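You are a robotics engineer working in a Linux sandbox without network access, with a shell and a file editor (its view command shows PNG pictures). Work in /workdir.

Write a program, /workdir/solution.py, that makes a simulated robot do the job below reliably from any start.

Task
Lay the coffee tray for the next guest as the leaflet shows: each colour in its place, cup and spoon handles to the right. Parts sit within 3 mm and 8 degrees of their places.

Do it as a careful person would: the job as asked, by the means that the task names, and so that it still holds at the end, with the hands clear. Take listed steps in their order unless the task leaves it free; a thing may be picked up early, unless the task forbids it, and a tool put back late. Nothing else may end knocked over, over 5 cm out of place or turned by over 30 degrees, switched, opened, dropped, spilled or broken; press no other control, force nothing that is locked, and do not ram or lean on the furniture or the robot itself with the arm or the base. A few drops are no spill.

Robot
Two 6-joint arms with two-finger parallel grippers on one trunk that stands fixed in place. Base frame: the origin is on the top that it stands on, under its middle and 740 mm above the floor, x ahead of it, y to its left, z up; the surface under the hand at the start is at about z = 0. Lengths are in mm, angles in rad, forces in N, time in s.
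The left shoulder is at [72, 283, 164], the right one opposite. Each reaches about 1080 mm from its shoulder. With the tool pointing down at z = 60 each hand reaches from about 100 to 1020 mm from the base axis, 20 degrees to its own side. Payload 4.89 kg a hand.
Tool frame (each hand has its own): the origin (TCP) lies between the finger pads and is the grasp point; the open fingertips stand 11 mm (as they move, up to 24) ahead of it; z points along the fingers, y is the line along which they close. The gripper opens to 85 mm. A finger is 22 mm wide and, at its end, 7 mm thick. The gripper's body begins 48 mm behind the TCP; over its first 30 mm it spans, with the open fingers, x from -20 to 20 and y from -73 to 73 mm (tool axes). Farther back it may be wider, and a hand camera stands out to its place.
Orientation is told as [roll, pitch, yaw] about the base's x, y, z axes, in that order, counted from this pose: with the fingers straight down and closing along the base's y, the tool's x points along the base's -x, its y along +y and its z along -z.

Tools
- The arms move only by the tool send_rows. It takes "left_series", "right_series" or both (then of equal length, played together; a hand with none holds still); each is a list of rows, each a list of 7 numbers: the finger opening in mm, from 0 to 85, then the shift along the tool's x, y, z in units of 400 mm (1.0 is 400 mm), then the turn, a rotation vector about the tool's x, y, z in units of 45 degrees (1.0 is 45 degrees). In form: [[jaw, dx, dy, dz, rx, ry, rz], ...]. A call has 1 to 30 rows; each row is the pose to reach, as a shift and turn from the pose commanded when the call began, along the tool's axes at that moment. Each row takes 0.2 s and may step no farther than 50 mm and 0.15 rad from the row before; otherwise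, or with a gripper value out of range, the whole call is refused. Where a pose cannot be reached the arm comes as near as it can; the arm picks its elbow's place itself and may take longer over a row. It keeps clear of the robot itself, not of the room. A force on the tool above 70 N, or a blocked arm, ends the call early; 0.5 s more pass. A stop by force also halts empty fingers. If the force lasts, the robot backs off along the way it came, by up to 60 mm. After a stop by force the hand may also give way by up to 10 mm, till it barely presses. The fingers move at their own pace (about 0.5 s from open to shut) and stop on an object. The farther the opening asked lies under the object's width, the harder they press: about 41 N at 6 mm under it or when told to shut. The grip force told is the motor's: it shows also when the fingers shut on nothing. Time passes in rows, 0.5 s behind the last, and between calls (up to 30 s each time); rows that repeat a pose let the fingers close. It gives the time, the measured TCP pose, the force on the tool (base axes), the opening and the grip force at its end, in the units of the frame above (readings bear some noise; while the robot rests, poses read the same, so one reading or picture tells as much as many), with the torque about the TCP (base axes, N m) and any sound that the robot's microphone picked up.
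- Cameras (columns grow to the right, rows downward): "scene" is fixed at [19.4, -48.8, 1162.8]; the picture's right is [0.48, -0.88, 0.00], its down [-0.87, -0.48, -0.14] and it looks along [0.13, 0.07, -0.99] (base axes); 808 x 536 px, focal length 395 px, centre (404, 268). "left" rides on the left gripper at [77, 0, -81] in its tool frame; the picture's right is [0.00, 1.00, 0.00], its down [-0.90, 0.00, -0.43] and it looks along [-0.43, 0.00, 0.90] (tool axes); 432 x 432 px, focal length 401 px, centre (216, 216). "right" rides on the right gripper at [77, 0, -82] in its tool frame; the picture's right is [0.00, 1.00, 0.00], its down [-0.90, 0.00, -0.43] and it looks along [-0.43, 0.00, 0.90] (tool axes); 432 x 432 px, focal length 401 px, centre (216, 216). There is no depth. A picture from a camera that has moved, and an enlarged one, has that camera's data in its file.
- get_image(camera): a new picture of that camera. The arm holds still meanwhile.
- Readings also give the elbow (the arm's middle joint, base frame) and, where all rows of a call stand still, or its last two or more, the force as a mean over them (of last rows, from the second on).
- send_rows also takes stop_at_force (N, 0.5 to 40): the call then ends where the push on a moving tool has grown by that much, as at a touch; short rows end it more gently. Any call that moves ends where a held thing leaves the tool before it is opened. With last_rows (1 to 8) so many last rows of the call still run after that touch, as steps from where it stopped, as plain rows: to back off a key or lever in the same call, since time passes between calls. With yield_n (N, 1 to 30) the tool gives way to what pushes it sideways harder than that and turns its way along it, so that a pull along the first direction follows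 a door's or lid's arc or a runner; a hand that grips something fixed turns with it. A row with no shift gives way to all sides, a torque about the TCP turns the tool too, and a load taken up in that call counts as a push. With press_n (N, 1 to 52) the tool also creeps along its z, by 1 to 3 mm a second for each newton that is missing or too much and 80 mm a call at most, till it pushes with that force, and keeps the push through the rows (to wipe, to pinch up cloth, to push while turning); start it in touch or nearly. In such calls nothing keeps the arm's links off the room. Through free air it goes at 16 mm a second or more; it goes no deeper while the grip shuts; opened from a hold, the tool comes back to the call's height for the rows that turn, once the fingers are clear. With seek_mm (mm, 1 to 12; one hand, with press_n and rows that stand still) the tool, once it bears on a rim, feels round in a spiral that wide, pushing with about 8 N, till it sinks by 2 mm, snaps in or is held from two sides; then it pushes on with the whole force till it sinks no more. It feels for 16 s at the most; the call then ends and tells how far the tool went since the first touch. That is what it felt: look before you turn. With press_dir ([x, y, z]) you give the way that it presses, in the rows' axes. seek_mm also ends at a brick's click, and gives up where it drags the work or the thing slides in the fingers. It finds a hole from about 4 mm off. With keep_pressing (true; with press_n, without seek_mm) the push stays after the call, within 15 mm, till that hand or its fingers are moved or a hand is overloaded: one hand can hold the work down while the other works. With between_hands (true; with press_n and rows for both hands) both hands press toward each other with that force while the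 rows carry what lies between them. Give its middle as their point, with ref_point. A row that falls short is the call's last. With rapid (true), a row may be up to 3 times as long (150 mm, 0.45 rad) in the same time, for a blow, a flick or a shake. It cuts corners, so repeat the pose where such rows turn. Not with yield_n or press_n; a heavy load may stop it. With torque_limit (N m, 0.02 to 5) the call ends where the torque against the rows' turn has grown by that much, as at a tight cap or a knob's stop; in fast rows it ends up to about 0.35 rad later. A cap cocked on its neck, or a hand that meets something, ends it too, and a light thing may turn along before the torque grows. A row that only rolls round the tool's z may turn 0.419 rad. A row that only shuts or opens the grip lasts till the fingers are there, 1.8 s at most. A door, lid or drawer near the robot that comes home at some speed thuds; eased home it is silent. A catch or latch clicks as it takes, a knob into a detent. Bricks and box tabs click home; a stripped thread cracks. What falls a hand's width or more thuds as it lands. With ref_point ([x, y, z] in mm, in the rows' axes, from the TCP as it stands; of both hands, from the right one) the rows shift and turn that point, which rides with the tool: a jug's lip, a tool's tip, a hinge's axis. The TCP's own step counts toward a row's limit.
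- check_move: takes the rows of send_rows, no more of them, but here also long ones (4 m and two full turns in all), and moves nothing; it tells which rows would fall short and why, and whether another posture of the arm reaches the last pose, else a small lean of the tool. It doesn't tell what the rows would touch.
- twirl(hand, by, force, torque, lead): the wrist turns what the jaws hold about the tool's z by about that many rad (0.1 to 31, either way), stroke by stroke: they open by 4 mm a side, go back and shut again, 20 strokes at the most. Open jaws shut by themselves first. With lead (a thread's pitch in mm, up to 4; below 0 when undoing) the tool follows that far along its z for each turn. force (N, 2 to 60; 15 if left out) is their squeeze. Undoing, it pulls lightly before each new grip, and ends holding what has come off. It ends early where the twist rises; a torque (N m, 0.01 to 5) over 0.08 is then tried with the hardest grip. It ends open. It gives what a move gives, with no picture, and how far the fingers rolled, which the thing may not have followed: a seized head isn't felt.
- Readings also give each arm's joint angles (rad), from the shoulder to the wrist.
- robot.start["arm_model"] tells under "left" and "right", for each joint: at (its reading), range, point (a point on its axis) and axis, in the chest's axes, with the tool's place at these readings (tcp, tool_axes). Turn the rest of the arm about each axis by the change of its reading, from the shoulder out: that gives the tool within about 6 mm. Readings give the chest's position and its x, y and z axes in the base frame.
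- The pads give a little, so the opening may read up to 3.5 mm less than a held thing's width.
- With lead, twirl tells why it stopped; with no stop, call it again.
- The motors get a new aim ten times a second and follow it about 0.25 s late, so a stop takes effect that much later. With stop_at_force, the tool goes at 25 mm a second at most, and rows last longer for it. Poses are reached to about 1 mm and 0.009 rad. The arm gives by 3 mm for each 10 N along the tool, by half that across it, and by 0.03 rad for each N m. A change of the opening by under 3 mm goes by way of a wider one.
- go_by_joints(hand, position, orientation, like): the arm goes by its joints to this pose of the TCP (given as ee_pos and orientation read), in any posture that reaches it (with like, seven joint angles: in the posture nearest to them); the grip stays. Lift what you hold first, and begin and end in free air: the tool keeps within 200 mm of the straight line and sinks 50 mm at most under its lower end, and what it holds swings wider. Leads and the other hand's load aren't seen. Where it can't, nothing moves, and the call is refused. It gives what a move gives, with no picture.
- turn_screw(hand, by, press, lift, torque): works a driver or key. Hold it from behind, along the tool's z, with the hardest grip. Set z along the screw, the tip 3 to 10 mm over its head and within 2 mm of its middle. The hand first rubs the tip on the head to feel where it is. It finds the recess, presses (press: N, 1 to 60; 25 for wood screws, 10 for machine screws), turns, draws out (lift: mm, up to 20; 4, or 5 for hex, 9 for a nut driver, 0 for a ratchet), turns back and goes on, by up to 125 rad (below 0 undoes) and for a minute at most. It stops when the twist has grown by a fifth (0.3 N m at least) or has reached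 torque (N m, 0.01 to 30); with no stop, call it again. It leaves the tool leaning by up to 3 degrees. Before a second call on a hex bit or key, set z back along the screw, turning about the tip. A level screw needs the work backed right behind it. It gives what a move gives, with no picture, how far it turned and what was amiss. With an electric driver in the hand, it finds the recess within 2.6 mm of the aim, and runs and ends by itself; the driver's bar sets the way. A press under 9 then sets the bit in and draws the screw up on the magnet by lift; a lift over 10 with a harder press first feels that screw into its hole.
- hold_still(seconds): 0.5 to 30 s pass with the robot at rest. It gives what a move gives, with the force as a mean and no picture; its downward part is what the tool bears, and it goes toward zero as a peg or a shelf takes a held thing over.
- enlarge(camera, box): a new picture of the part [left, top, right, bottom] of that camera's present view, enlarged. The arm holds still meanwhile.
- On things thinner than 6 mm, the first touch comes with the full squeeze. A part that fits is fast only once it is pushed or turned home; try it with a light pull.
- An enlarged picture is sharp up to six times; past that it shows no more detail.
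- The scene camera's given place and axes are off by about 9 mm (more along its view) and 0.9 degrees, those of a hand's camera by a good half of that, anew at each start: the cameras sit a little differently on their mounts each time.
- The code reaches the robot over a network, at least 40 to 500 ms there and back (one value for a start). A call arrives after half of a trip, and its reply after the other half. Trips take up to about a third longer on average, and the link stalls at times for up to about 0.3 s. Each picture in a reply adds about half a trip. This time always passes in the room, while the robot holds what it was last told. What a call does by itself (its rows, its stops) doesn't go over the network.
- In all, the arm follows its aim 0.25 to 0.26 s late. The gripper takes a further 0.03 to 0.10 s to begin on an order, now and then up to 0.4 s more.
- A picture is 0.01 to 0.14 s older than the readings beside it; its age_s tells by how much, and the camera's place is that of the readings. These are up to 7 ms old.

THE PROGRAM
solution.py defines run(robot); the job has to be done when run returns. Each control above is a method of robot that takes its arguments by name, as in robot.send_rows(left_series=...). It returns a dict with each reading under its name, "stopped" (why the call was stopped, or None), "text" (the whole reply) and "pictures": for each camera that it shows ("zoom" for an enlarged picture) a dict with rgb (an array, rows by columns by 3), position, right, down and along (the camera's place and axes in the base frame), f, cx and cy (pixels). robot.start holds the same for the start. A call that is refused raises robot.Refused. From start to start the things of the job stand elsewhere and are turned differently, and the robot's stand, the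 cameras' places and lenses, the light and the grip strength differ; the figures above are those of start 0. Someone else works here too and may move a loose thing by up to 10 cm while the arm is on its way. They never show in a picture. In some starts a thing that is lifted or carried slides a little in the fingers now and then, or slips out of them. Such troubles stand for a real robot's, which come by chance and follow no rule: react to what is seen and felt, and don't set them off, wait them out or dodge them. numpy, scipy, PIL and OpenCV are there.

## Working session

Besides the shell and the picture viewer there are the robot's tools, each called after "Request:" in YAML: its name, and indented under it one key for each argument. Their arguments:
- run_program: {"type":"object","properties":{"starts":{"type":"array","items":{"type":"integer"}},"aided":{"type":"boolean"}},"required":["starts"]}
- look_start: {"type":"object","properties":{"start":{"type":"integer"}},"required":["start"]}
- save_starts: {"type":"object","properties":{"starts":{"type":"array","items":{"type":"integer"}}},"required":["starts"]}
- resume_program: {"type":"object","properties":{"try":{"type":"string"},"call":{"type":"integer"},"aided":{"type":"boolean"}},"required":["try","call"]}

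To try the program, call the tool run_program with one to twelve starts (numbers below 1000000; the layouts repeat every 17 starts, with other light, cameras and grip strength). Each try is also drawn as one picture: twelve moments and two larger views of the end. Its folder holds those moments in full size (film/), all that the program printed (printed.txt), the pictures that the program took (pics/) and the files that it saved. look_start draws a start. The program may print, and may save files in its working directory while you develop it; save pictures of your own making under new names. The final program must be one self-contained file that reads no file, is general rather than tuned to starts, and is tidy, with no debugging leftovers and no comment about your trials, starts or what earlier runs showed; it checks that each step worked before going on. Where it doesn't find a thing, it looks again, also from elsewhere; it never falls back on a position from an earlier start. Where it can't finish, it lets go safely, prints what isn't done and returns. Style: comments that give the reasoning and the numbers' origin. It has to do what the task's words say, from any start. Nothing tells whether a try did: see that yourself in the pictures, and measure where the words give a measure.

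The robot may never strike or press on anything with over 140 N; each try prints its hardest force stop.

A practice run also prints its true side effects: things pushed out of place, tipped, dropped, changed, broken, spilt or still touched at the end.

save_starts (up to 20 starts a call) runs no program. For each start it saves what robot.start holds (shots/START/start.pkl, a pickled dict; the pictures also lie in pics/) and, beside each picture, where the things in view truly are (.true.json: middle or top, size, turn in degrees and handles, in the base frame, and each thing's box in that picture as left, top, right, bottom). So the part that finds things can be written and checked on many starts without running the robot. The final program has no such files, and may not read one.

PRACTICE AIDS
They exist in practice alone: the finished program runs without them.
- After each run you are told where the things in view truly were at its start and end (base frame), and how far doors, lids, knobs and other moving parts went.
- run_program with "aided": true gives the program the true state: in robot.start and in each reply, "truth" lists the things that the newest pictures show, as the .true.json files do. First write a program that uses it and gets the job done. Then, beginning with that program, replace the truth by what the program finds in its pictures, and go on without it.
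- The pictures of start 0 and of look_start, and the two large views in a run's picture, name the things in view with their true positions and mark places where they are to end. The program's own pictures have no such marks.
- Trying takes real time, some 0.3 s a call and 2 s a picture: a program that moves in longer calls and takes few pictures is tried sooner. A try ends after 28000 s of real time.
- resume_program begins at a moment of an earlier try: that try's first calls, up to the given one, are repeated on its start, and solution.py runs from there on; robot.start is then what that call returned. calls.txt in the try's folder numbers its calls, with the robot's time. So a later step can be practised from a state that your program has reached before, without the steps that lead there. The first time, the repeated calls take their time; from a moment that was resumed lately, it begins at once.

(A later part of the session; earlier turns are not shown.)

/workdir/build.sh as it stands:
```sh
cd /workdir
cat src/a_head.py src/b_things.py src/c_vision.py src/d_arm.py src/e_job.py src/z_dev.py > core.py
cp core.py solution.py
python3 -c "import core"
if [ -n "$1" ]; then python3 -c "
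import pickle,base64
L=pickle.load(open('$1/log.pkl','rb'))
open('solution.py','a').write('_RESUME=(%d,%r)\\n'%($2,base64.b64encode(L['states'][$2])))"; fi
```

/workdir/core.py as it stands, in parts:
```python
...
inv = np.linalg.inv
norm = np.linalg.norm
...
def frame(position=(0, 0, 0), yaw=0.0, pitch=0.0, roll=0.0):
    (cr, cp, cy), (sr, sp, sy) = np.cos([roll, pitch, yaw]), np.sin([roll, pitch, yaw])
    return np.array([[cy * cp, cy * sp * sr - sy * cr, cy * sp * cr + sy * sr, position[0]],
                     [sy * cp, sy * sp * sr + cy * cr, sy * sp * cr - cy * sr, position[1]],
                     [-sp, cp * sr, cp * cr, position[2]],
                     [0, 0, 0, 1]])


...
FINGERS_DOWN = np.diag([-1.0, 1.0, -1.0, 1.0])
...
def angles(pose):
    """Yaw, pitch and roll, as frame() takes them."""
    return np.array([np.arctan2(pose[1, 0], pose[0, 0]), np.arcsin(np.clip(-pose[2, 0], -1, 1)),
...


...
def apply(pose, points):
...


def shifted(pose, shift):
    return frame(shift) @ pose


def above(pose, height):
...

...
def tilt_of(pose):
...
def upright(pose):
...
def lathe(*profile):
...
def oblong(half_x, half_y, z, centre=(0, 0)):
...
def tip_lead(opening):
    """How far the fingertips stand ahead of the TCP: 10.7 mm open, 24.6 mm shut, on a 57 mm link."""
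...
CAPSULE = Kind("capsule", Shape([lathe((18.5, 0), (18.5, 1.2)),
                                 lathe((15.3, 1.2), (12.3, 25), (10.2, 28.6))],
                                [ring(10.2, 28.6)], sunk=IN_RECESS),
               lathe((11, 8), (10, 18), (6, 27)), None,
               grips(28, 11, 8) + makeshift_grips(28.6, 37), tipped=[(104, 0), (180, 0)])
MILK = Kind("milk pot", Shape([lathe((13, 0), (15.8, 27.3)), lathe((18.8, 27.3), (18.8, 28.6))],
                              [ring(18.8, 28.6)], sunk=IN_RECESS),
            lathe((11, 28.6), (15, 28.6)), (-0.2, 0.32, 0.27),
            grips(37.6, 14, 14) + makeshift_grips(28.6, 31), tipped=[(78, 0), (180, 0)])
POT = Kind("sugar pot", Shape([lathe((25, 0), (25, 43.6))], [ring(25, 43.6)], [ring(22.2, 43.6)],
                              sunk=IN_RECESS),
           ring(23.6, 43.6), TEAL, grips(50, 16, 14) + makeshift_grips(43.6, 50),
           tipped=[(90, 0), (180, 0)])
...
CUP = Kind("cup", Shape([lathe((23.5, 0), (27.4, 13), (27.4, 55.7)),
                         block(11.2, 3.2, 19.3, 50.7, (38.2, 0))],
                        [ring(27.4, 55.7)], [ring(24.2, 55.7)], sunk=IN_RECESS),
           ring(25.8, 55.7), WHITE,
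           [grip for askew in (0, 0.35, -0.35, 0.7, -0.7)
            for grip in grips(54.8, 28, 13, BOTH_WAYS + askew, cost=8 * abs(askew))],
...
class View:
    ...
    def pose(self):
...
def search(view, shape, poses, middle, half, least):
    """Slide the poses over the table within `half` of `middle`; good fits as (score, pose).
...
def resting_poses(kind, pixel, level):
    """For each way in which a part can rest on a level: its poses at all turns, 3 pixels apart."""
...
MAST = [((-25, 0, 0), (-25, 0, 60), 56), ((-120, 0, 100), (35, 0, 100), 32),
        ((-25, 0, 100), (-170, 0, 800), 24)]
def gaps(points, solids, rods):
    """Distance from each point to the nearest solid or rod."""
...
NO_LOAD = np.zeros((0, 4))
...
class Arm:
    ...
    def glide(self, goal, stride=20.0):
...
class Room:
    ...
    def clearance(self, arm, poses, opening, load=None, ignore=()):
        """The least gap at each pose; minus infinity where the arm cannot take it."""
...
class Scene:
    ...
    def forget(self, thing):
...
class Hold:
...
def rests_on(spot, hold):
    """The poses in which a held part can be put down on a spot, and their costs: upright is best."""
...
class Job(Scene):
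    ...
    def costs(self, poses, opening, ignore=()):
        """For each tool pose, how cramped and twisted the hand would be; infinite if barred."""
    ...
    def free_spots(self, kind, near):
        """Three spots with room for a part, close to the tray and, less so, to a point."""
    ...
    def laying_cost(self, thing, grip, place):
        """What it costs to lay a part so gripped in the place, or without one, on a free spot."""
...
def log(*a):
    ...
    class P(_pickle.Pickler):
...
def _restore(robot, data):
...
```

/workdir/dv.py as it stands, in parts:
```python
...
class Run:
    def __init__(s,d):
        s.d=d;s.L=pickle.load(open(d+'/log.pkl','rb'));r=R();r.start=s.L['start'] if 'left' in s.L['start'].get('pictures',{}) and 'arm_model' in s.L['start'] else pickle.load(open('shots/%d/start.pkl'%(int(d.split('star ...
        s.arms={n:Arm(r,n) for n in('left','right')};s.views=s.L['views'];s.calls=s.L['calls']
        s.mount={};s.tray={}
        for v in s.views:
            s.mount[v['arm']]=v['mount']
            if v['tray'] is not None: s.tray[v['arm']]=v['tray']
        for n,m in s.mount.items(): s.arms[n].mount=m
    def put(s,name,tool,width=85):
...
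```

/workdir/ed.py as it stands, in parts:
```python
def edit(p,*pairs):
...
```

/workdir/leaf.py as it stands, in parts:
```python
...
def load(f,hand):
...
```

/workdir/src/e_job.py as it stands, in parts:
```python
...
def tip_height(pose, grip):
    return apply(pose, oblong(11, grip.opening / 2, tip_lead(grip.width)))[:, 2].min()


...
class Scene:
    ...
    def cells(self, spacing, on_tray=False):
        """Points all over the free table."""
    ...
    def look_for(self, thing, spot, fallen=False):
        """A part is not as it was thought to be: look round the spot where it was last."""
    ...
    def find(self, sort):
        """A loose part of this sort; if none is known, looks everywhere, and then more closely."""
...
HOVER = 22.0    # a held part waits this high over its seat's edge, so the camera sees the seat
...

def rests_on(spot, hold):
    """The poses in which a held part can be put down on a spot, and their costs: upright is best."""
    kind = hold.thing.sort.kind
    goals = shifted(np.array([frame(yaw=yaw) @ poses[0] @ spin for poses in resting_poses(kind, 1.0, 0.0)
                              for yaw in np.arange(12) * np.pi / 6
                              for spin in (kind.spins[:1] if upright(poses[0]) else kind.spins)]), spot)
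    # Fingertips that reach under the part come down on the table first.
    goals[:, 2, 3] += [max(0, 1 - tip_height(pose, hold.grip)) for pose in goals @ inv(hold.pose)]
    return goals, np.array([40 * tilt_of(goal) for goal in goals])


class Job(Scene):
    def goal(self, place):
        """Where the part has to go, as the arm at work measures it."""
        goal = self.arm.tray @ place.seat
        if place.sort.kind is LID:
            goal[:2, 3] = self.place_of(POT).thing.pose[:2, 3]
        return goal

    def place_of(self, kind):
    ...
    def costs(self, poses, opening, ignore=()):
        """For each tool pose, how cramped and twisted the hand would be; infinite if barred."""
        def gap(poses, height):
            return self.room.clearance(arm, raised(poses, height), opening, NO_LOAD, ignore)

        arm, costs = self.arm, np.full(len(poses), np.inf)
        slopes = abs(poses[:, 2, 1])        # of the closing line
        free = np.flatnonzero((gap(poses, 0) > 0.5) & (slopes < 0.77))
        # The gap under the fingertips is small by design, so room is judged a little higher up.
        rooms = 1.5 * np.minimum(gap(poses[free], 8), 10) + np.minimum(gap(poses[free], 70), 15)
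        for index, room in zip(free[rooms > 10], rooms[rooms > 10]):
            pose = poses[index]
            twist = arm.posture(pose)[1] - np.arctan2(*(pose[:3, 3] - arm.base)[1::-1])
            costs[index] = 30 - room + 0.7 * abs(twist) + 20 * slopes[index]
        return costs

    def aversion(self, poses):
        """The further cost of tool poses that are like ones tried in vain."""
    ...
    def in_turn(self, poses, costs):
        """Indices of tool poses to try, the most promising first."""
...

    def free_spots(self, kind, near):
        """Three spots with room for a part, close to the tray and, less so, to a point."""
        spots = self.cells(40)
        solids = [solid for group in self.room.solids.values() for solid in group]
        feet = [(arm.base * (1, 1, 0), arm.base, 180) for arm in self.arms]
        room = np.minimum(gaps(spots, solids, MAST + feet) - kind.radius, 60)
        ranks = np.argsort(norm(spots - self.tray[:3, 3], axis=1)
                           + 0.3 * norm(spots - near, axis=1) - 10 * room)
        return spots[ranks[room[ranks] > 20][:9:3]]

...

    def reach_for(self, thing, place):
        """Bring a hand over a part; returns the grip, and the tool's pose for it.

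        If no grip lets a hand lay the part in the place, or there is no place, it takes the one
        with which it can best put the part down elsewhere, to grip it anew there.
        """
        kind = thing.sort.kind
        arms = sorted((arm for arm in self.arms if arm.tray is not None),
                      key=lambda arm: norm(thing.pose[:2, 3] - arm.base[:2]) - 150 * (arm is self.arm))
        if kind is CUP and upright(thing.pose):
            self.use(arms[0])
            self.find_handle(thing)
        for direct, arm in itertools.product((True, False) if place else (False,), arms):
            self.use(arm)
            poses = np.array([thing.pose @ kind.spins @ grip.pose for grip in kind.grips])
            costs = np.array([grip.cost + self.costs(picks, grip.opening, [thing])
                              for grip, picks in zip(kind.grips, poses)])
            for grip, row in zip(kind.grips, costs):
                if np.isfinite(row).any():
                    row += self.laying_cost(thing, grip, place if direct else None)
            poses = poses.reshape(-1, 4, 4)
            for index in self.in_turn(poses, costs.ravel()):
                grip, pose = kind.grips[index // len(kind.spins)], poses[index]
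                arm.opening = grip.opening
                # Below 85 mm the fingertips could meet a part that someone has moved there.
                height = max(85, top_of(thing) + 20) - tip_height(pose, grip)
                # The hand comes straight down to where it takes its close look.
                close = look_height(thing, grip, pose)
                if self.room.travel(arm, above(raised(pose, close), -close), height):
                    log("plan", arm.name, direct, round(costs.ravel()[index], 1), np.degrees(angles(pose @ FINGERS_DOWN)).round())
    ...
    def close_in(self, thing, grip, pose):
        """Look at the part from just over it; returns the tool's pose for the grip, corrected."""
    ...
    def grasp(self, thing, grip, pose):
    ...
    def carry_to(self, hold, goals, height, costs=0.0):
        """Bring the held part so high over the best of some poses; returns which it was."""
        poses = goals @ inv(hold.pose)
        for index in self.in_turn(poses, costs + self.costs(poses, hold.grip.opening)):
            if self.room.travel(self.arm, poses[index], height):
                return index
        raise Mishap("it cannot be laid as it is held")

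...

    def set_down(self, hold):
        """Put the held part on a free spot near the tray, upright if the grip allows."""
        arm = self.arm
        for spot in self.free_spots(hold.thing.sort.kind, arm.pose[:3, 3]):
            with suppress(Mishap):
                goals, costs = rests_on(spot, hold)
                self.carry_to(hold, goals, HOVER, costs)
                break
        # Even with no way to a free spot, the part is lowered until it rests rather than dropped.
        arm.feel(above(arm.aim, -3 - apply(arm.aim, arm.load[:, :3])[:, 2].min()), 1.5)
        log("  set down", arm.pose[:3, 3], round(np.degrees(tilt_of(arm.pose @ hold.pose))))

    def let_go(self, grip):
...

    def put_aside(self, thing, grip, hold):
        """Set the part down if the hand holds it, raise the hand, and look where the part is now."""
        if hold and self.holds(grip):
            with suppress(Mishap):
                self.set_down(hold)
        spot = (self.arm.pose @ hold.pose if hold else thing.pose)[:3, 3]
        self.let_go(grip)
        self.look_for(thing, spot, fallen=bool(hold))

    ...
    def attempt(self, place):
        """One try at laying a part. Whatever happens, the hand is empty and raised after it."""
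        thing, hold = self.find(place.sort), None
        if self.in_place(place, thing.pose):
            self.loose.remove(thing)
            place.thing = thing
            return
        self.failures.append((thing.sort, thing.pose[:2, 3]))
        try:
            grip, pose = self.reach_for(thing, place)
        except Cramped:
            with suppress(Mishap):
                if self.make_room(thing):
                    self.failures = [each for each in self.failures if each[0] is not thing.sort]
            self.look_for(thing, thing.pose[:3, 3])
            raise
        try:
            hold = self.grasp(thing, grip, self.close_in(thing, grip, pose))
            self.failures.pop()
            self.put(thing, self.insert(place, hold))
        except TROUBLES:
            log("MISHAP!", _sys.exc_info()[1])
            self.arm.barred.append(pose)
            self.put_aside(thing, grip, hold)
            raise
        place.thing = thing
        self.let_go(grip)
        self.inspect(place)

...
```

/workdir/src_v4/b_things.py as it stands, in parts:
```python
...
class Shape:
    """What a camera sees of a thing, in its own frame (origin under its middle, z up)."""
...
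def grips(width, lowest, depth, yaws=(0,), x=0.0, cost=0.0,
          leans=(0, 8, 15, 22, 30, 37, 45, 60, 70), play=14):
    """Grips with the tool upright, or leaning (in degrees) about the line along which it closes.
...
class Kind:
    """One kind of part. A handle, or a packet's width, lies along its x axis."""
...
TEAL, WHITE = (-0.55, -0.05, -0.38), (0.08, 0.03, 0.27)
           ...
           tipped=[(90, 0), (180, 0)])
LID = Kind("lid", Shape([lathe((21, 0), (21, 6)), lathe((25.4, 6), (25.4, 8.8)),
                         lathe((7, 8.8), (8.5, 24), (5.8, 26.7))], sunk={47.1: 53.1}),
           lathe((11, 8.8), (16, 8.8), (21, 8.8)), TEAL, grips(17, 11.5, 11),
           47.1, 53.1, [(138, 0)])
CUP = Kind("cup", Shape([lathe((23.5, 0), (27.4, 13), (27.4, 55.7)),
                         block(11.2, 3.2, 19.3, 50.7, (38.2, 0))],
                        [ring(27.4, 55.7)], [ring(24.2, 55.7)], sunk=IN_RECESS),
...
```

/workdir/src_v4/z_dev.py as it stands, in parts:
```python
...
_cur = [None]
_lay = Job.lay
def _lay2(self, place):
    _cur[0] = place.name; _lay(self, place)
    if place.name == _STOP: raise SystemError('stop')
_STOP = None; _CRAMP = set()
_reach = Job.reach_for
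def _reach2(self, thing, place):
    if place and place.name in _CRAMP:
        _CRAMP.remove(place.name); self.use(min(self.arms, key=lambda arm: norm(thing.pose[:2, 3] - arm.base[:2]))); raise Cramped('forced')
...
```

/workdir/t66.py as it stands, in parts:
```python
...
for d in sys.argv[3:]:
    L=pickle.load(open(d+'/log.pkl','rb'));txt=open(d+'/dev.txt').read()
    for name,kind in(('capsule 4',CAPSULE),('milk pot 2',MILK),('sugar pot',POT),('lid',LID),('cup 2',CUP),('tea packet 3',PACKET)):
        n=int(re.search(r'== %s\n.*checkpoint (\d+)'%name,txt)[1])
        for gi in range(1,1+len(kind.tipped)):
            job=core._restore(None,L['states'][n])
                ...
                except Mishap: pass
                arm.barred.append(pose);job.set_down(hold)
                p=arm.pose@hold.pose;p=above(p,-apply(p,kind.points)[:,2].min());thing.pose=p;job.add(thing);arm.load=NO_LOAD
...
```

```bash
cd /workdir && cat > t67.py <<'EOF'
from dv import *
import re,builtins;P=builtins.print
core.log=lambda *a:None
d='runs/034_start145';L=pickle.load(open(d+'/log.pkl','rb'));txt=open(d+'/dev.txt').read()
for name,kind in (('milk pot 2',MILK),('capsule 4',CAPSULE)):
  n=int(re.search(r'== %s\n.*checkpoint (\d+)'%name,txt)[1]);job=core._restore(None,L['states'][n])
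  place=next(p for p in job.places if p.name==name);thing=next(t for t in job.loose if t.sort is place.sort);job.forget(thing)
  P(name,job.arm.name,job.tray[:2,3],job.free_spots(kind,np.array([487,-210,0])))
  for spot in [(487,-210,0),job.free_spots(kind,np.array([487,-210,0]))[0]]:
    thing.pose=shifted(resting_poses(kind,1.,0.)[2][0],spot);job.put(thing,thing.pose)
    for g in kind.grips:
        picks=thing.pose@kind.spins@g.pose;c=job.costs(picks,g.opening,[thing])
        if g.cost>=30:
            gap=job.room.clearance(job.arm,picks,g.opening,NO_LOAD,[thing])
            goals,ex=rests_on(job.free_spots(kind,thing.pose[:3,3])[0],Hold(thing,g,inv(g.pose)))
            lc=job.costs(goals@g.pose,g.opening,[thing]);side=(ex>1)&(ex<100)
            P(' ',np.round(spot),'pitch',np.degrees(angles(thing.pose@g.pose@FINGERS_DOWN)).round(),'n',np.isfinite(c).sum(),'min %.0f'%c.min(),'gap %.1f'%gap.max(),'side n',np.isfinite(lc[side]).sum(),'%.0f'%lc[side].min(),'lay %.0f'%job.laying_cost(thing,g,None))
    job.forget(thing)
EOF
python3 t67.py
```

```text
milk pot 2 right [ 306.43 -510.25] [[ 446.53 -210.3     0.  ]
 [ 406.56 -130.28    0.  ]
 [  86.36 -730.18    0.  ]]
  [ 487 -210    0] pitch [180.   0. -90.] n 0 min inf gap -78.4 side n 48 4 lay 59
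  [ 487 -210    0] pitch [180.  45.  -0.] n 12 min 0 gap 11.3 side n 0 inf lay 126
  [ 487 -210    0] pitch [-180.  -45.   -0.] n 9 min 1 gap 10.2 side n 1 16 lay 71
  [ 487 -210    0] pitch [180.  60.  -0.] n 0 min inf gap -11.4 side n 7 1 lay 55
  [ 487 -210    0] pitch [-180.  -60.   -0.] n 0 min inf gap -25.4 side n 9 1 lay 55
  [ 447. -210.    0.] pitch [180.   0. -90.] n 0 min inf gap -47.4 side n 49 4 lay 59
  [ 447. -210.    0.] pitch [180.  45.  -0.] n 10 min 0 gap 11.3 side n 0 inf lay 126
  [ 447. -210.    0.] pitch [-180.  -45.   -0.] n 8 min 1 gap 10.2 side n 28 0 lay 55
  [ 447. -210.    0.] pitch [180.  60.  -0.] n 0 min inf gap -6.4 side n 23 1 lay 56
  [ 447. -210.    0.] pitch [-180.  -60.   -0.] n 0 min inf gap -25.4 side n 34 0 lay 55
capsule 4 right [ 306.43 -510.25] [[ 446.53 -210.3     0.  ]
 [ 406.56 -130.28    0.  ]
 [ 406.57  -90.28    0.  ]]
  [ 487 -210    0] pitch [180.   0. -90.] n 0 min inf gap -78.4 side n 53 5 lay 78
  [ 487 -210    0] pitch [180.  45.  -0.] n 12 min 0 gap 11.6 side n 20 0 lay 73
  [ 487 -210    0] pitch [-180.  -45.   -0.] n 9 min 1 gap 9.7 side n 36 0 lay 73
  [ 487 -210    0] pitch [180.  60.  -0.] n 0 min inf gap -11.8 side n 37 0 lay 73
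  [ 487 -210    0] pitch [-180.  -60.   -0.] n 0 min inf gap -25.8 side n 51 0 lay 73
  [ 447. -210.    0.] pitch [180.   0. -90.] n 0 min inf gap -47.4 side n 54 5 lay 78
  [ 447. -210.    0.] pitch [180.  45.  -0.] n 10 min 0 gap 11.6 side n 35 1 lay 74
  [ 447. -210.    0.] pitch [-180.  -45.   -0.] n 8 min 1 gap 9.7 side n 39 0 lay 73
  [ 447. -210.    0.] pitch [180.  60.  -0.] n 0 min inf gap -5.9 side n 35 1 lay 73
  [ 447. -210.    0.] pitch [-180.  -60.   -0.] n 0 min inf gap -25.8 side n 41 0 lay 73
```

```bash
cd /workdir && cat > t68.py <<'EOF'
from dv import *
import re,builtins;P=builtins.print
core.log=lambda *a:None
for d in ('runs/034_start145','runs/034_start146','runs/034_start150'):
 L=pickle.load(open(d+'/log.pkl','rb'));txt=open(d+'/dev.txt').read()
 for name,kind in (('capsule 2',CAPSULE),('capsule 4',CAPSULE),('milk pot 2',MILK),('sugar pot',POT),('cup 2',CUP)):
  n=int(re.search(r'== %s\n.*checkpoint (\d+)'%name,txt)[1]);job=core._restore(None,L['states'][n])
  place=next(p for p in job.places if p.name==name);thing=next(t for t in job.loose if t.sort is place.sort);job.forget(thing)
  lay=[job.laying_cost(thing,g,place) for g in kind.grips]
  t0=time.time();out=[]
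  for spot in job.free_spots(kind,thing.pose[:3,3]):
    s=''
    for yaw in np.arange(12)*np.pi/6:
        pose=shifted(frame(yaw=yaw)@resting_poses(kind,1.,0.)[2 if kind is CUP else 1][0],spot)
        c=min(l+job.costs(pose@kind.spins@g.pose,g.opening).min() for g,l in zip(kind.grips,lay) if np.isfinite(l))
        s+='#' if np.isfinite(c) else '.'
    out.append('%s %s'%(spot[:2].round(),s))
  P(d[-3:],job.arm.name[0],name,*out,'%.0fs'%(time.time()-t0))
EOF
python3 t68.py
```

```text
145 r capsule 2 [ 167. -810.] ###..##.#### [ 167. -850.] ######.##### [ 167. -890.] #####.###### 7s
145 r capsule 4 [ 486. -810.] .....####### [ 166. -810.] ###..##.#### [  86. -730.] #.....##..## 6s
145 r milk pot 2 [  86. -690.] #.....###### [  46. -690.] #.....###### [ 126. -810.] ############ 6s
145 r sugar pot [  87. -690.] ##...####### [  87. -730.] ###.######## [ 447. -170.] ############ 6s
145 r cup 2 [ 405. -208.] .....#####.. [ 405. -168.] .....#...#.. [ 365. -128.] .#..#....#.. 1s
146 r capsule 2 [  86. -110.] ..#...#..... [  46. -150.] .##...#..... [ 566. -390.] .....#..##.. 6s
146 r capsule 4 [  86. -110.] ..#...#..... [86. 90.] ....##....#. [   6. -150.] ##...###.... 6s
146 r milk pot 2 [ 486. -270.] .#.######### [ 566. -270.] .....######. [  86. -150.] ####.##..... 6s
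146 r sugar pot [ 86. 130.] #######..### [86. 90.] ######...### [446. 330.] .....#####.. 6s
146 l cup 2 [ 86. 130.] ..#......##. [  86. -110.] ...####....# [486. 370.] ...........# 6s
150 r capsule 2 [136.  20.] ..###.....#. [136. 140.] .....#...##. [ 96. 140.] .#...#....## 6s
150 r capsule 4 [136.  20.] ..###.....#. [136. 140.] .....#...##. [ 96. 140.] .#...#....## 6s
150 r milk pot 2 [136. -20.] #####..##### [ 136. -100.] ####..###### [136. 100.] #######..### 7s
150 r sugar pot [136. 100.] #######..### [136.  20.] ######..#### [ 96. 100.] ######...### 7s
150 l cup 2 [417. 340.] #...####...# [497. 380.] .....#..#..# [136.  60.] .####....... 6s
```

```bash
cd /workdir && python3 - <<'EOF'
from ed import edit, cut
import re
s=open('src/e_job.py').read()
a=s.index('def rests_on(spot, hold):'); b=s.index('class Job(Scene):')
s=s[:a]+s[b:]
a=s.index('    def free_spots(self, kind, near):'); b=s.index('    def reach_for(self, thing, place):')
s=s[:a]+'''    def picking_costs(self, thing, pose):
        """The costs of taking a part at a pose: a row for each grip, with all its spins."""
        kind = thing.sort.kind
        return np.array([grip.cost + self.costs(pose @ kind.spins @ grip.pose, grip.opening, [thing])
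                         for grip in kind.grips])

    def laying_cost(self, thing, grip, goals, extra=0.0):
        """The least cost of bringing a part so gripped to one of the goals."""
        poses = off_the_table(goals @ grip.pose, grip)
        return (extra + self.costs(poses, grip.opening, [thing]) + self.aversion(poses)).min()

    def free_spots(self, thing):
        """Three spots with room for a part, near the tray and, less so, near where the part was."""
        spots = self.cells(40)
        solids = [solid for owner, group in self.room.solids.items() if owner is not thing
                  for solid in group]
        feet = [(arm.base * (1, 1, 0), arm.base, 180) for arm in self.arms]
        room = np.minimum(gaps(spots, solids, MAST + feet) - thing.sort.kind.radius, 60)
        return spots[np.argsort(norm(spots - self.tray[:3, 3], axis=1) - 10 * room
                                + 0.3 * norm(spots - thing.pose[:3, 3], axis=1))[:9:3]]

    def rests(self, thing, place):
        """The poses in which a part can be put down on free spots, and their costs.

        Upright is best. Next comes a pose from which one more grip can lay it in its place.
        """
        kind, goals, costs = thing.sort.kind, [], []
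        layings = [self.laying_cost(thing, grip, self.goal(place) @ kind.spins) if place else 0
                   for grip in kind.grips]
        for spot, poses, yaw in itertools.product(self.free_spots(thing), resting_poses(kind, 1.0, 0.0),
                                                  np.arange(12) * np.pi / 6):
            pose = shifted(frame(yaw=yaw) @ poses[0], spot)
            handy = upright(pose) or np.isfinite(self.picking_costs(thing, pose).min(1) + layings).any()
            for spin in kind.spins[:1] if abs(pose[2, 2]) > 0.99 else kind.spins:
                goals.append(pose @ spin)
                costs.append(40 * tilt_of(pose) + 60 * (not handy))
        return np.array(goals), np.array(costs)

'''+s[b:]
open('src/e_job.py','w').write(s)
edit('src/e_job.py',
'''    return apply(pose, oblong(11, grip.opening / 2, tip_lead(grip.width)))[:, 2].min()
''',
'''    tips = oblong(11, grip.opening / 2, tip_lead(grip.width))
    return (pose[..., 2, :3] @ tips.T).min(-1) + pose[..., 2, 3]


def off_the_table(poses, grip):
    """Tool poses lifted as need be: fingertips that reach under a part come down on the table first."""
    poses = poses.copy()
    poses[:, 2, 3] += np.maximum(0, 1 - tip_height(poses, grip))
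    return poses
''',
'''        free = np.flatnonzero((gap(poses, 0) > 0.5) & (slopes < 0.77))
''',
'''        free = np.flatnonzero((slopes < 0.77) & (poses[:, 2, 2] < 0))
        free = free[gap(poses[free], 0) > 0.5]
''',
'''            poses = np.array([thing.pose @ kind.spins @ grip.pose for grip in kind.grips])
            costs = np.array([grip.cost + self.costs(picks, grip.opening, [thing])
                              for grip, picks in zip(kind.grips, poses)])
            for grip, row in zip(kind.grips, costs):
                if np.isfinite(row).any():
                    row += self.laying_cost(thing, grip, place if direct else None)
            poses = poses.reshape(-1, 4, 4)
''',
'''            costs = self.picking_costs(thing, thing.pose)
            if np.isinf(costs).all():
                continue
            goals = (self.goal(place) @ kind.spins, 0.0) if direct else self.rests(thing, place)
            for grip, row in zip(kind.grips, costs):
                if np.isfinite(row).any():
                    row += self.laying_cost(thing, grip, *goals)
            poses = np.vstack([thing.pose @ kind.spins @ grip.pose for grip in kind.grips])
''',
'''        poses = goals @ inv(hold.pose)
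        for index in self.in_turn(''',
'''        poses = off_the_table(goals @ inv(hold.pose), hold.grip)
        for index in self.in_turn(''',
'''    def set_down(self, hold):
        """Put the held part on a free spot near the tray, upright if the grip allows."""
        arm = self.arm
        for spot in self.free_spots(hold.thing.sort.kind, arm.pose[:3, 3]):
            with suppress(Mishap):
                goals, costs = rests_on(spot, hold)
                self.carry_to(hold, goals, HOVER, costs)
                break
''',
'''    def set_down(self, hold, place):
        """Put the held part on a free spot near the tray, upright if the grip allows."""
        arm = self.arm
        goals, costs = self.rests(hold.thing, place)
        with suppress(Mishap):
            self.carry_to(hold, goals, HOVER, costs)
''',
'''    def put_aside(self, thing, grip, hold):
''','''    def put_aside(self, thing, grip, hold, place=None):
''',
'''                self.set_down(hold)
''','''                self.set_down(hold, place)
''',
'''            self.arm.barred.append(pose)
            self.put_aside(thing, grip, hold)
''','''            self.arm.barred.append(pose)
            self.put_aside(thing, grip, hold, place)
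''')
EOF
sh build.sh; sed -i 's/job.set_down(hold)$/job.set_down(hold,*([place] if src=="src" else []))/' t66.py
(OMP_NUM_THREADS=1 timeout 570 python3 t66.py src 1 runs/034_start145 runs/034_start146 > o1.txt 2>&1 &) ; OMP_NUM_THREADS=1 timeout 570 python3 t66.py src 2 runs/034_start150 runs/034_start145 > o2.txt 2>&1; sleep 3; cat o1.txt o2.txt
```

```text
145 capsule 4 [ 146. -750.] [104] ok 12s
145 capsule 4 [ 166. -790.] [180, 104] ok 31s
145 milk pot 2 [ 447. -210.] [78] ok 3s
145 milk pot 2 [ 487. -210.] [180, 78] ok 27s
145 sugar pot [  67. -650.] [90, 0] ok 22s
145 sugar pot [ 447. -230.] [180, 90] ok 25s
145 lid [   5. -668.] [138] cramped 0s
145 cup 2 [ -15. -688.] [48] ok 10s
145 cup 2 [ 445. -208.] [90] ok 8s
145 cup 2 [ 105. -708.] [90, 0] ok 66s
145 tea packet 3 [  27. -750.] [90, 0] ok 9s
145 tea packet 3 [ 147. -810.] [90] ok 1s
146 capsule 4 [126. 210.] [104, 104] ok 28s
146 capsule 4 [  26. -150.] [180, 104] ok 30s
146 milk pot 2 [-14. 130.] [78] ok 4s
146 milk pot 2 [ 46. 170.] [180, 78] ok 23s
146 sugar pot [126. 190.] [90] ok 2s
146 sugar pot [ 546. -270.] [180, 90] ok 38s
146 lid [506. 310.] [138] cramped 0s
146 cup 2 [  66. -130.] [48] ok 12s
146 cup 2 [ 86. 210.] [90] ok 13s
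146 cup 2 [106. 130.] [90, 0] ok 74s
146 tea packet 3 [ 86. 130.] [90, 0] ok 10s
146 tea packet 3 [126. -10.] [90] ok 10s
src regrips 12 failed 2 of 24
150 capsule 4 [357. 420.] [104, 104] ok 29s
150 capsule 4 [96.  0.] [180, 104] ok 34s
150 milk pot 2 [ 136. -220.] [78, 0] ok 69s
150 milk pot 2 [  56. -160.] [180, 78] ok 25s
150 sugar pot [ 576. -240.] [90, 90] ok 31s
150 sugar pot [ 76. 100.] [180, 90] ok 28s
150 lid [  96. -200.] [138] cramped 0s
150 cup 2 [176. 240.] [48] ok 9s
150 cup 2 [377. 400.] [90, 0] ok 62s
150 cup 2 [136. 120.] [90] ok 7s
150 tea packet 3 [ 76. 140.] [90, 90, 0] ok 15s
150 tea packet 3 [176.  80.] [90] ok 10s
145 capsule 4 [ 126. -730.] [104, 104] ok 27s
145 capsule 4 [ 126. -710.] [180, 104] ok 32s
145 milk pot 2 [ 146. -790.] [78] ok 1s
145 milk pot 2 [ 126. -710.] [180, 78] ok 20s
145 sugar pot [ 507. -790.] [90] ok 9s
145 sugar pot [  87. -750.] [180, 90] ok 21s
145 lid [ 165. -848.] [138] cramped 0s
145 cup 2 [ 385. -228.] [48] ok 9s
145 cup 2 [ 525. -808.] [90] ok 7s
145 cup 2 [  65. -708.] [90, 0] ok 58s
145 tea packet 3 [ 167. -850.] [90, 0] ok 9s
145 tea packet 3 [ 427. -210.] [90, 0] ok 23s
src regrips 16 failed 2 of 24
```

```bash
cd /workdir && python3 - <<'EOF'
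from ed import edit, cut
edit('src/e_job.py',
'''    def picking_costs(self, thing, pose):
        """The costs of taking a part at a pose: a row for each grip, with all its spins."""
        kind = thing.sort.kind
        return np.array([grip.cost + self.costs(pose @ kind.spins @ grip.pose, grip.opening, [thing])
                         for grip in kind.grips])
''',
'''    def picking_costs(self, thing, grip, pose):
        """For each spin of a grip, the cost of taking the part at a pose with it."""
        return grip.cost + self.costs(pose @ thing.sort.kind.spins @ grip.pose, grip.opening, [thing])
''',
'''        layings = [self.laying_cost(thing, grip, self.goal(place) @ kind.spins) if place else 0
                   for grip in kind.grips]
''',
'''        fit = [grip for grip in kind.grips
               if place and np.isfinite(self.laying_cost(thing, grip, self.goal(place) @ kind.spins))]
''',
'''            handy = upright(pose) or np.isfinite(self.picking_costs(thing, pose).min(1) + layings).any()
''',
'''            handy = upright(pose) or any(np.isfinite(self.picking_costs(thing, grip, pose)).any()
                                         for grip in fit)
''',
'''            costs = self.picking_costs(thing, thing.pose)
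''',
'''            costs = np.array([self.picking_costs(thing, grip, thing.pose) for grip in kind.grips])
''')
edit('src/b_things.py',
'''LID = Kind("lid", Shape(''','''# A lid that lies on its knob is taken edge-on by its rim and rolled half a turn. That brings it
# from a tilt of 138 degrees to one of 42, from which it settles flat.
LID = Kind("lid", Shape(''',
'''           lathe((11, 8.8), (16, 8.8), (21, 8.8)), TEAL, grips(17, 11.5, 11),
           47.1, 53.1, [(138, 0)])
''','''           lathe((11, 8.8), (16, 8.8), (21, 8.8)), TEAL,
           grips(17, 11.5, 11) + grips(50.8, -3.6, 6, cost=30, leans=[90]),
           47.1, 53.1, [(138, 0), (42, 0)])
''')
edit('src/z_dev.py',
'''    _cur[0] = place.name; _lay(self, place)
''','''    _cur[0] = place.name
    for tilt in _FLIP.pop(place.name, []):
        try: _flip(self, place, tilt)
        except Mishap as m: log('FLIP FAILED', m)
    _lay(self, place)
''',
'''_STOP = None;''','''def _flip(self, place, tilt):
    thing = self.find(place.sort); kind = thing.sort.kind
    old = kind.tipped; rests = Job.rests
    def only(s, t, p):
        kind.tipped = [(tilt, 0)]; g, c = rests(s, t, None); kind.tipped = old
        m = np.array([not upright(x) for x in g]); return g[m], c[m] * 0
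    Job.rests = only
    try:
        grip, pose = self.reach_for(thing, None)
        hold = self.grasp(thing, grip, self.close_in(thing, grip, pose)); self.arm.glide(above(self.arm.aim, 40), 10)
        self.set_down(hold, None)
    finally: Job.rests = rests
    spot = (self.arm.pose @ hold.pose)[:3, 3]; self.let_go(grip); log('FLIPPED', tilt, spot); self.look_for(thing, spot, fallen=True)
_FLIP = {}
_STOP = None;''')
EOF
sh build.sh
(OMP_NUM_THREADS=1 timeout 570 python3 t66.py src 1 runs/034_start146 > o1.txt 2>&1 &) ; OMP_NUM_THREADS=1 timeout 570 python3 t66.py src 2 runs/034_start145 > o2.txt 2>&1; sleep 15; cat o1.txt o2.txt
```

```text
146 capsule 4 [  86. -170.] [104] ok 13s
146 capsule 4 [ 86. -50.] [180, 104] ok 17s
146 milk pot 2 [ 466. -310.] [78] ok 1s
146 milk pot 2 [ 526. -250.] [180, 78] ok 16s
146 sugar pot [ 46. 150.] [90] ok 3s
146 sugar pot [ 466. -310.] [180, 90] ok 9s
146 lid [   6. -210.] [138] cramped 0s
146 lid [-34. 150.] [42] ok 3s
146 cup 2 [ 446. -250.] [48] ok 9s
146 cup 2 [  86. -210.] [90] ok 10s
146 cup 2 [  6. 210.] [90, 0] ok 31s
146 tea packet 3 [ 86. 130.] [90, 0] ok 8s
146 tea packet 3 [ 246. -270.] [90] ok 1s
src regrips 5 failed 1 of 13
145 capsule 4 [ 466. -790.] [104, 104] ok 16s
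145 capsule 4 [  86. -730.] [180, 104] ok 18s
145 milk pot 2 [ 106. -650.] [78] ok 1s
145 milk pot 2 [   6. -630.] [180, 78] ok 5s
145 sugar pot [ 547. -790.] [90, 90] ok 8s
145 sugar pot [  47. -710.] [180, 90] ok 6s
145 lid [  45. -648.] [138, 138, 138, 138, 138, 138, 138, 138, 138] MANY 55s
145 lid [ 205. -768.] [42] ok 1s
145 cup 2 [ 405. -188.] [48] ok 8s
145 cup 2 [ 125. -628.] [90] cramped 0s
145 cup 2 [  65. -648.] [90] cramped 0s
145 tea packet 3 [ 207. -830.] [90, 0] ok 4s
145 tea packet 3 [ 127. -750.] [90] cramped 0s
src regrips 14 failed 4 of 13
```

```bash
cd /workdir && cat > t69.py <<'EOF'
from dv import *
import re,builtins;P=builtins.print
core.log=lambda *a:None
d='runs/034_start146';L=pickle.load(open(d+'/log.pkl','rb'));txt=open(d+'/dev.txt').read()
name,kind='lid',LID
n=int(re.search(r'== %s\n.*checkpoint (\d+)'%name,txt)[1]);job=core._restore(None,L['states'][n])
place=next(p for p in job.places if p.name==name);thing=next(t for t in job.loose if t.sort is place.sort);job.forget(thing)
arm=job.arm;P(arm.name,job.free_spots(thing))
spot=np.array([480,420,0]);job.room.solids={}
for lean in (80,85,90,95,100):
 for depth in (6,2):
  lowest=7.4-depth*np.cos(np.radians(lean))-11*np.sin(np.radians(lean))
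  for g in grips(50.8,lowest,depth,leans=[lean]):
    o=[]
    for gi in (1,2):
        best=(-99,0)
        for yaw in np.arange(12)*np.pi/6:
            pose=shifted(frame(yaw=yaw)@resting_poses(kind,1.,0.)[gi][0],spot);picks=pose@kind.spins@g.pose
            ok=(abs(picks[:,2,1])<.1)&(picks[:,2,2]<0)
            gap=job.room.clearance(arm,picks[ok],g.opening,NO_LOAD)
            if gap.max()>best[0]: best=(gap.max(),np.degrees(angles(picks[ok][gap.argmax()]@FINGERS_DOWN)[1]),tip_height(picks[ok][gap.argmax()],g))
        o.append(np.round(best,1))
    P(lean,depth,*o)
EOF
python3 t69.py
```

```text
left [[ 445.82  330.31    0.  ]
 [  85.95  130.08    0.  ]
 [  86.11 -109.92    0.  ]]
80 6 [-25.2 -58.    5.5] [12.  38.   8.1]
80 6 [ 8.5 58.   5.5] [ 12.  -38.    8.1]
80 2 [-23.1 -58.    7.6] [15.1 38.  11.2]
80 2 [10.7 58.   7.6] [ 15.1 -38.   11.2]
85 6 [-13.3 -53.    5.6] [11.4 43.   7.7]
85 6 [ 9.  53.   5.6] [ 11.4 -43.    7.7]
85 2 [-10.9 -53.    8. ] [14.4 43.  10.6]
85 2 [11.4 53.   8. ] [ 14.4 -43.   10.6]
90 6 [ -1.5 -48.    5.8] [10.9 48.   7.4]
90 6 [ 9.4 48.   5.8] [  0.  -48.    7.4]
90 2 [  1.2 -48.    8.5] [13.6 48.  10. ]
90 2 [12.1 48.   8.5] [  2.7 -48.   10. ]
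95 6 [  9.9 -43.    6.1] [10.5 53.   7.2]
95 6 [ 9.9 43.   6.1] [-11.8 -53.    7.2]
95 2 [ 12.9 -43.    9.1] [12.9 53.   9.6]
95 2 [12.9 43.   9.1] [ -9.4 -53.    9.6]
100 6 [ 10.5 -38.    6.5] [10.1 58.   7. ]
100 6 [10.5 38.   6.5] [-23.7 -58.    7. ]
100 2 [ 13.6 -38.    9.7] [12.2 58.   9.2]
100 2 [13.6 38.   9.7] [-21.6 -58.    9.2]
```

```bash
cd /workdir && python3 - <<'EOF'
from ed import edit
edit('src/b_things.py','grips(50.8, -3.6, 6, cost=30, leans=[90])','grips(50.8, -3, 6, cost=30, leans=[95])')
EOF
sh build.sh; sed "s/for name,kind in((.*:$/for name,kind in(('lid',LID),)*3:/; s/range(1,1+len(kind.tipped))/(1,)/" t66.py > t66l.py; OMP_NUM_THREADS=1 timeout 500 python3 t66l.py src 3 runs/034_start146 runs/034_start145 runs/034_start150 runs/034_start143
cat >> solution.py <<'EOF'
_FLIP.update({'capsule 2': [104, 180], 'milk pot 2': [78, 180], 'lid': [110]})
EOF
```

```text
146 lid [ 466. -330.] [138, 138, 138, 138, 138, 42] ok 50s
146 lid [   6. -210.] [138] cramped 0s
146 lid [ 486. -290.] [138] cramped 0s
145 lid [ 165. -828.] [138, 42] ok 7s
145 lid [ 185. -848.] [138, 42] ok 8s
145 lid [ 125. -708.] [138, 138, 42] ok 14s
150 lid [  36. -140.] [138, 138, 42] ok 36s
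150 lid [ 56. 160.] [138, 42] ok 16s
150 lid [ 136. -120.] [138, 42] ok 14s
143 lid [136. -80.] [138, 42] ok 13s
143 lid [ 216. -240.] [138, 42] ok 18s
143 lid [ 616. -220.] [138, 42] ok 15s
src regrips 16 failed 2 of 12
```

Request:
run_program:
  starts: [166,167,168,179]
  aided: true

```text
start 166: the program ran to its end; ended at 1437 s after 573 calls; force stops 0; side effects: none; picture: runs/036_start166/film.png
truly, at the start (base frame, mm): tea packet middle [378.0, -390.0, 38.0], turned -90.0 degrees; tea packet middle [423.0, -390.0, 38.0], turned -90.0 degrees; tea packet middle [333.0, -390.0, 38.0], turned -90.0 degrees; coffee capsule middle [393.0, -481.0, 15.0], turned 84.0 degrees; coffee capsule middle [444.0, -311.0, 15.0], turned -68.0 degrees; coffee capsule middle [561.0, -449.0, 15.0], turned -166.0 degrees; coffee capsule middle [262.0, -319.0, 15.0], turned -139.0 degrees; milk pot middle [538.0, -369.0, 14.0], turned -71.0 degrees; milk pot middle [185.0, -225.0, 14.0], turned -85.0 degrees; sugar pot middle [88.0, 101.0, 22.0], turned -49.0 degrees; sugar pot lid middle [489.0, 270.0, 14.0], turned 37.0 degrees; espresso cup middle [391.0, 210.0, 28.0], turned -76.0 degrees; espresso cup middle [298.0, 384.0, 28.0], turned -177.0 degrees; espresso spoon middle [257.0, 213.0, 15.0], turned -90.0 degrees; espresso spoon middle [293.0, 213.0, 15.0], turned -90.0 degrees; leaflet middle [621.0, -75.0, 133.0], turned -91.0 degrees
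truly, at the end (base frame, mm): tea packet middle [437.0, -4.0, 52.0], turned -90.0 degrees; tea packet middle [438.0, -75.0, 52.0], turned -90.0 degrees; coffee capsule middle [368.0, 81.0, 24.0], turned 160.0 degrees; coffee capsule middle [369.0, 28.0, 24.0], turned -53.0 degrees; coffee capsule middle [368.0, -25.0, 24.0], turned -120.0 degrees; coffee capsule middle [368.0, -77.0, 24.0], turned -79.0 degrees; milk pot middle [353.0, -200.0, 23.0], turned -30.0 degrees; milk pot middle [353.0, -145.0, 23.0], turned -100.0 degrees; sugar pot middle [422.0, -185.0, 31.0], turned -16.0 degrees; sugar pot lid middle [423.0, -185.0, 60.0], turned -102.0 degrees; espresso cup middle [295.0, -36.0, 37.0], turned -87.0 degrees; espresso cup middle [294.0, 59.0, 37.0], turned -90.0 degrees; espresso spoon middle [303.0, -166.0, 28.0], turned -90.0 degrees; espresso spoon middle [272.0, -167.0, 28.0], turned -90.0 degrees
The tray is laid.
real 1200 cpu 365 views 117 rss 264

start 167: the program ran to its end; ended at 1799 s after 721 calls; force stops 0; side effects: none; picture: runs/036_start167/film.png
truly, at the start (base frame, mm): tea packet middle [378.0, -290.0, 38.0], turned -90.0 degrees; tea packet middle [423.0, -290.0, 38.0], turned -90.0 degrees; tea packet middle [333.0, -290.0, 38.0], turned -90.0 degrees; coffee capsule middle [163.0, -47.0, 15.0], turned 77.0 degrees; coffee capsule middle [451.0, -200.0, 15.0], turned 106.0 degrees; coffee capsule middle [41.0, -265.0, 15.0], turned 77.0 degrees; milk pot middle [93.0, -90.0, 14.0], turned -4.0 degrees; sugar pot middle [434.0, 308.0, 22.0], turned -91.0 degrees; sugar pot lid middle [579.0, 321.0, 14.0], turned -95.0 degrees; espresso cup middle [361.0, 303.0, 28.0], turned -94.0 degrees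; espresso cup middle [545.0, 461.0, 28.0], turned 144.0 degrees; espresso spoon middle [257.0, 313.0, 15.0], turned -90.0 degrees; espresso spoon middle [293.0, 313.0, 15.0], turned -90.0 degrees; leaflet middle [594.0, 42.0, 133.0], turned -91.0 degrees; lamp shade middle [438.0, 625.0, 54.0], turned -90.0 degrees; coffee tray middle [356.0, 40.0, 19.0], turned -90.0 degrees
truly, at the end (base frame, mm): tea packet middle [438.0, 169.0, 52.0], turned -90.0 degrees; tea packet middle [438.0, 96.0, 52.0], turned -90.0 degrees; tea packet middle [438.0, 25.0, 52.0], turned -90.0 degrees; coffee capsule middle [368.0, 180.0, 24.0], turned 63.0 degrees; coffee capsule middle [137.0, -20.0, 15.0], turned -38.0 degrees; coffee capsule middle [367.0, 76.0, 24.0], turned 136.0 degrees; coffee capsule middle [369.0, 24.0, 24.0], turned 62.0 degrees; milk pot middle [354.0, -45.0, 23.0], turned -49.0 degrees; milk pot middle [354.0, -99.0, 23.0], turned 118.0 degrees; sugar pot middle [422.0, -85.0, 31.0], turned -137.0 degrees; sugar pot lid middle [422.0, -85.0, 60.0], turned -140.0 degrees; espresso cup middle [294.0, 159.0, 37.0], turned -90.0 degrees; espresso cup middle [295.0, 64.0, 37.0], turned -90.0 degrees; espresso spoon middle [304.0, -67.0, 28.0], turned -90.0 degrees; espresso spoon middle [271.0, -67.0, 28.0], turned -90.0 degrees
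Not done: capsule 2 (it was not found).
real 1658 cpu 659 views 184 rss 353

start 168: the program ran to its end; ended at 2527 s after 913 calls; force stops 0; side effects: none; picture: runs/036_start168/film.png
truly, at the start (base frame, mm): tea packet middle [278.0, -290.0, 38.0], turned -90.0 degrees; tea packet middle [323.0, -290.0, 38.0], turned -90.0 degrees; coffee capsule middle [462.0, -252.0, 15.0], turned 56.0 degrees; coffee capsule middle [377.0, -425.0, 15.0], turned -29.0 degrees; coffee capsule middle [401.0, -320.0, 15.0], turned -90.0 degrees; milk pot middle [71.0, -210.0, 14.0], turned -125.0 degrees; milk pot middle [86.0, -283.0, 14.0], turned -34.0 degrees; sugar pot middle [445.0, 381.0, 22.0], turned 163.0 degrees; sugar pot lid middle [42.0, 283.0, 14.0], turned 87.0 degrees; espresso cup middle [311.0, 304.0, 28.0], turned -114.0 degrees; espresso cup middle [203.0, 438.0, 28.0], turned 61.0 degrees; espresso spoon middle [157.0, 313.0, 15.0], turned -90.0 degrees; espresso spoon middle [193.0, 313.0, 15.0], turned -90.0 degrees; leaflet middle [508.0, 26.0, 133.0], turned -92.0 degrees; coffee tray middle [256.0, 40.0, 19.0], turned -90.0 degrees
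truly, at the end (base frame, mm): coffee capsule middle [252.0, -45.0, 24.0], turned -35.0 degrees; coffee capsule middle [268.0, 76.0, 24.0], turned 30.0 degrees; coffee capsule middle [269.0, 23.0, 24.0], turned -44.0 degrees; milk pot middle [253.0, -100.0, 23.0], turned -169.0 degrees; milk pot middle [86.0, -283.0, 14.0], turned -34.0 degrees; sugar pot middle [322.0, -85.0, 31.0], turned 103.0 degrees; sugar pot lid middle [322.0, -85.0, 60.0], turned -168.0 degrees; espresso cup middle [194.0, 64.0, 37.0], turned -90.0 degrees; espresso cup middle [195.0, 159.0, 37.0], turned -91.0 degrees; espresso spoon middle [171.0, -66.0, 28.0], turned -90.0 degrees; espresso spoon middle [204.0, -66.0, 28.0], turned -90.0 degrees
Not done: capsule 2 (it was not found).
real 2224 cpu 878 views 261 rss 454

start 179: the program ran to its end; ended at 938 s after 481 calls; force stops 0; side effects: none; picture: runs/036_start179/film.png
truly, at the start (base frame, mm): tea packet middle [328.0, -840.0, 38.0], turned -90.0 degrees; tea packet middle [373.0, -840.0, 38.0], turned -90.0 degrees; tea packet middle [283.0, -840.0, 38.0], turned -90.0 degrees; coffee capsule middle [245.0, -1016.0, 15.0], turned 65.0 degrees; coffee capsule middle [322.0, -955.0, 15.0], turned -126.0 degrees; coffee capsule middle [463.0, -925.0, 15.0], turned 43.0 degrees; coffee capsule middle [466.0, -815.0, 15.0], turned -25.0 degrees; milk pot middle [59.0, -609.0, 14.0], turned 112.0 degrees; milk pot middle [59.0, -849.0, 14.0], turned 112.0 degrees; sugar pot middle [69.0, -228.0, 22.0], turned 51.0 degrees; sugar pot lid middle [565.0, -170.0, 14.0], turned 20.0 degrees; espresso cup middle [330.0, -265.0, 28.0], turned -88.0 degrees; espresso cup middle [272.0, -117.0, 28.0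], turned -100.0 degrees; espresso spoon middle [207.0, -237.0, 15.0], turned -90.0 degrees; espresso spoon middle [243.0, -237.0, 15.0], turned -90.0 degrees; lamp shade middle [388.0, 75.0, 54.0], turned -90.0 degrees
truly, at the end (base frame, mm): tea packet middle [387.0, -382.0, 52.0], turned -90.0 degrees; tea packet middle [388.0, -454.0, 52.0], turned -90.0 degrees; tea packet middle [388.0, -526.0, 52.0], turned -90.0 degrees; coffee capsule middle [318.0, -369.0, 24.0], turned 155.0 degrees; coffee capsule middle [318.0, -422.0, 24.0], turned 66.0 degrees; coffee capsule middle [319.0, -474.0, 24.0], turned 43.0 degrees; coffee capsule middle [318.0, -526.0, 24.0], turned -25.0 degrees; milk pot middle [303.0, -595.0, 23.0], turned 173.0 degrees; milk pot middle [303.0, -649.0, 23.0], turned -118.0 degrees; sugar pot middle [373.0, -635.0, 31.0], turned -69.0 degrees; sugar pot lid middle [373.0, -636.0, 60.0], turned -41.0 degrees; espresso cup middle [244.0, -486.0, 37.0], turned -90.0 degrees; espresso cup middle [244.0, -391.0, 37.0], turned -90.0 degrees; espresso spoon middle [254.0, -618.0, 28.0], turned -90.0 degrees; espresso spoon middle [221.0, -616.0, 28.0], turned -90.0 degrees
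The tray is laid.
real 772 cpu 176 views 101 rss 244
```

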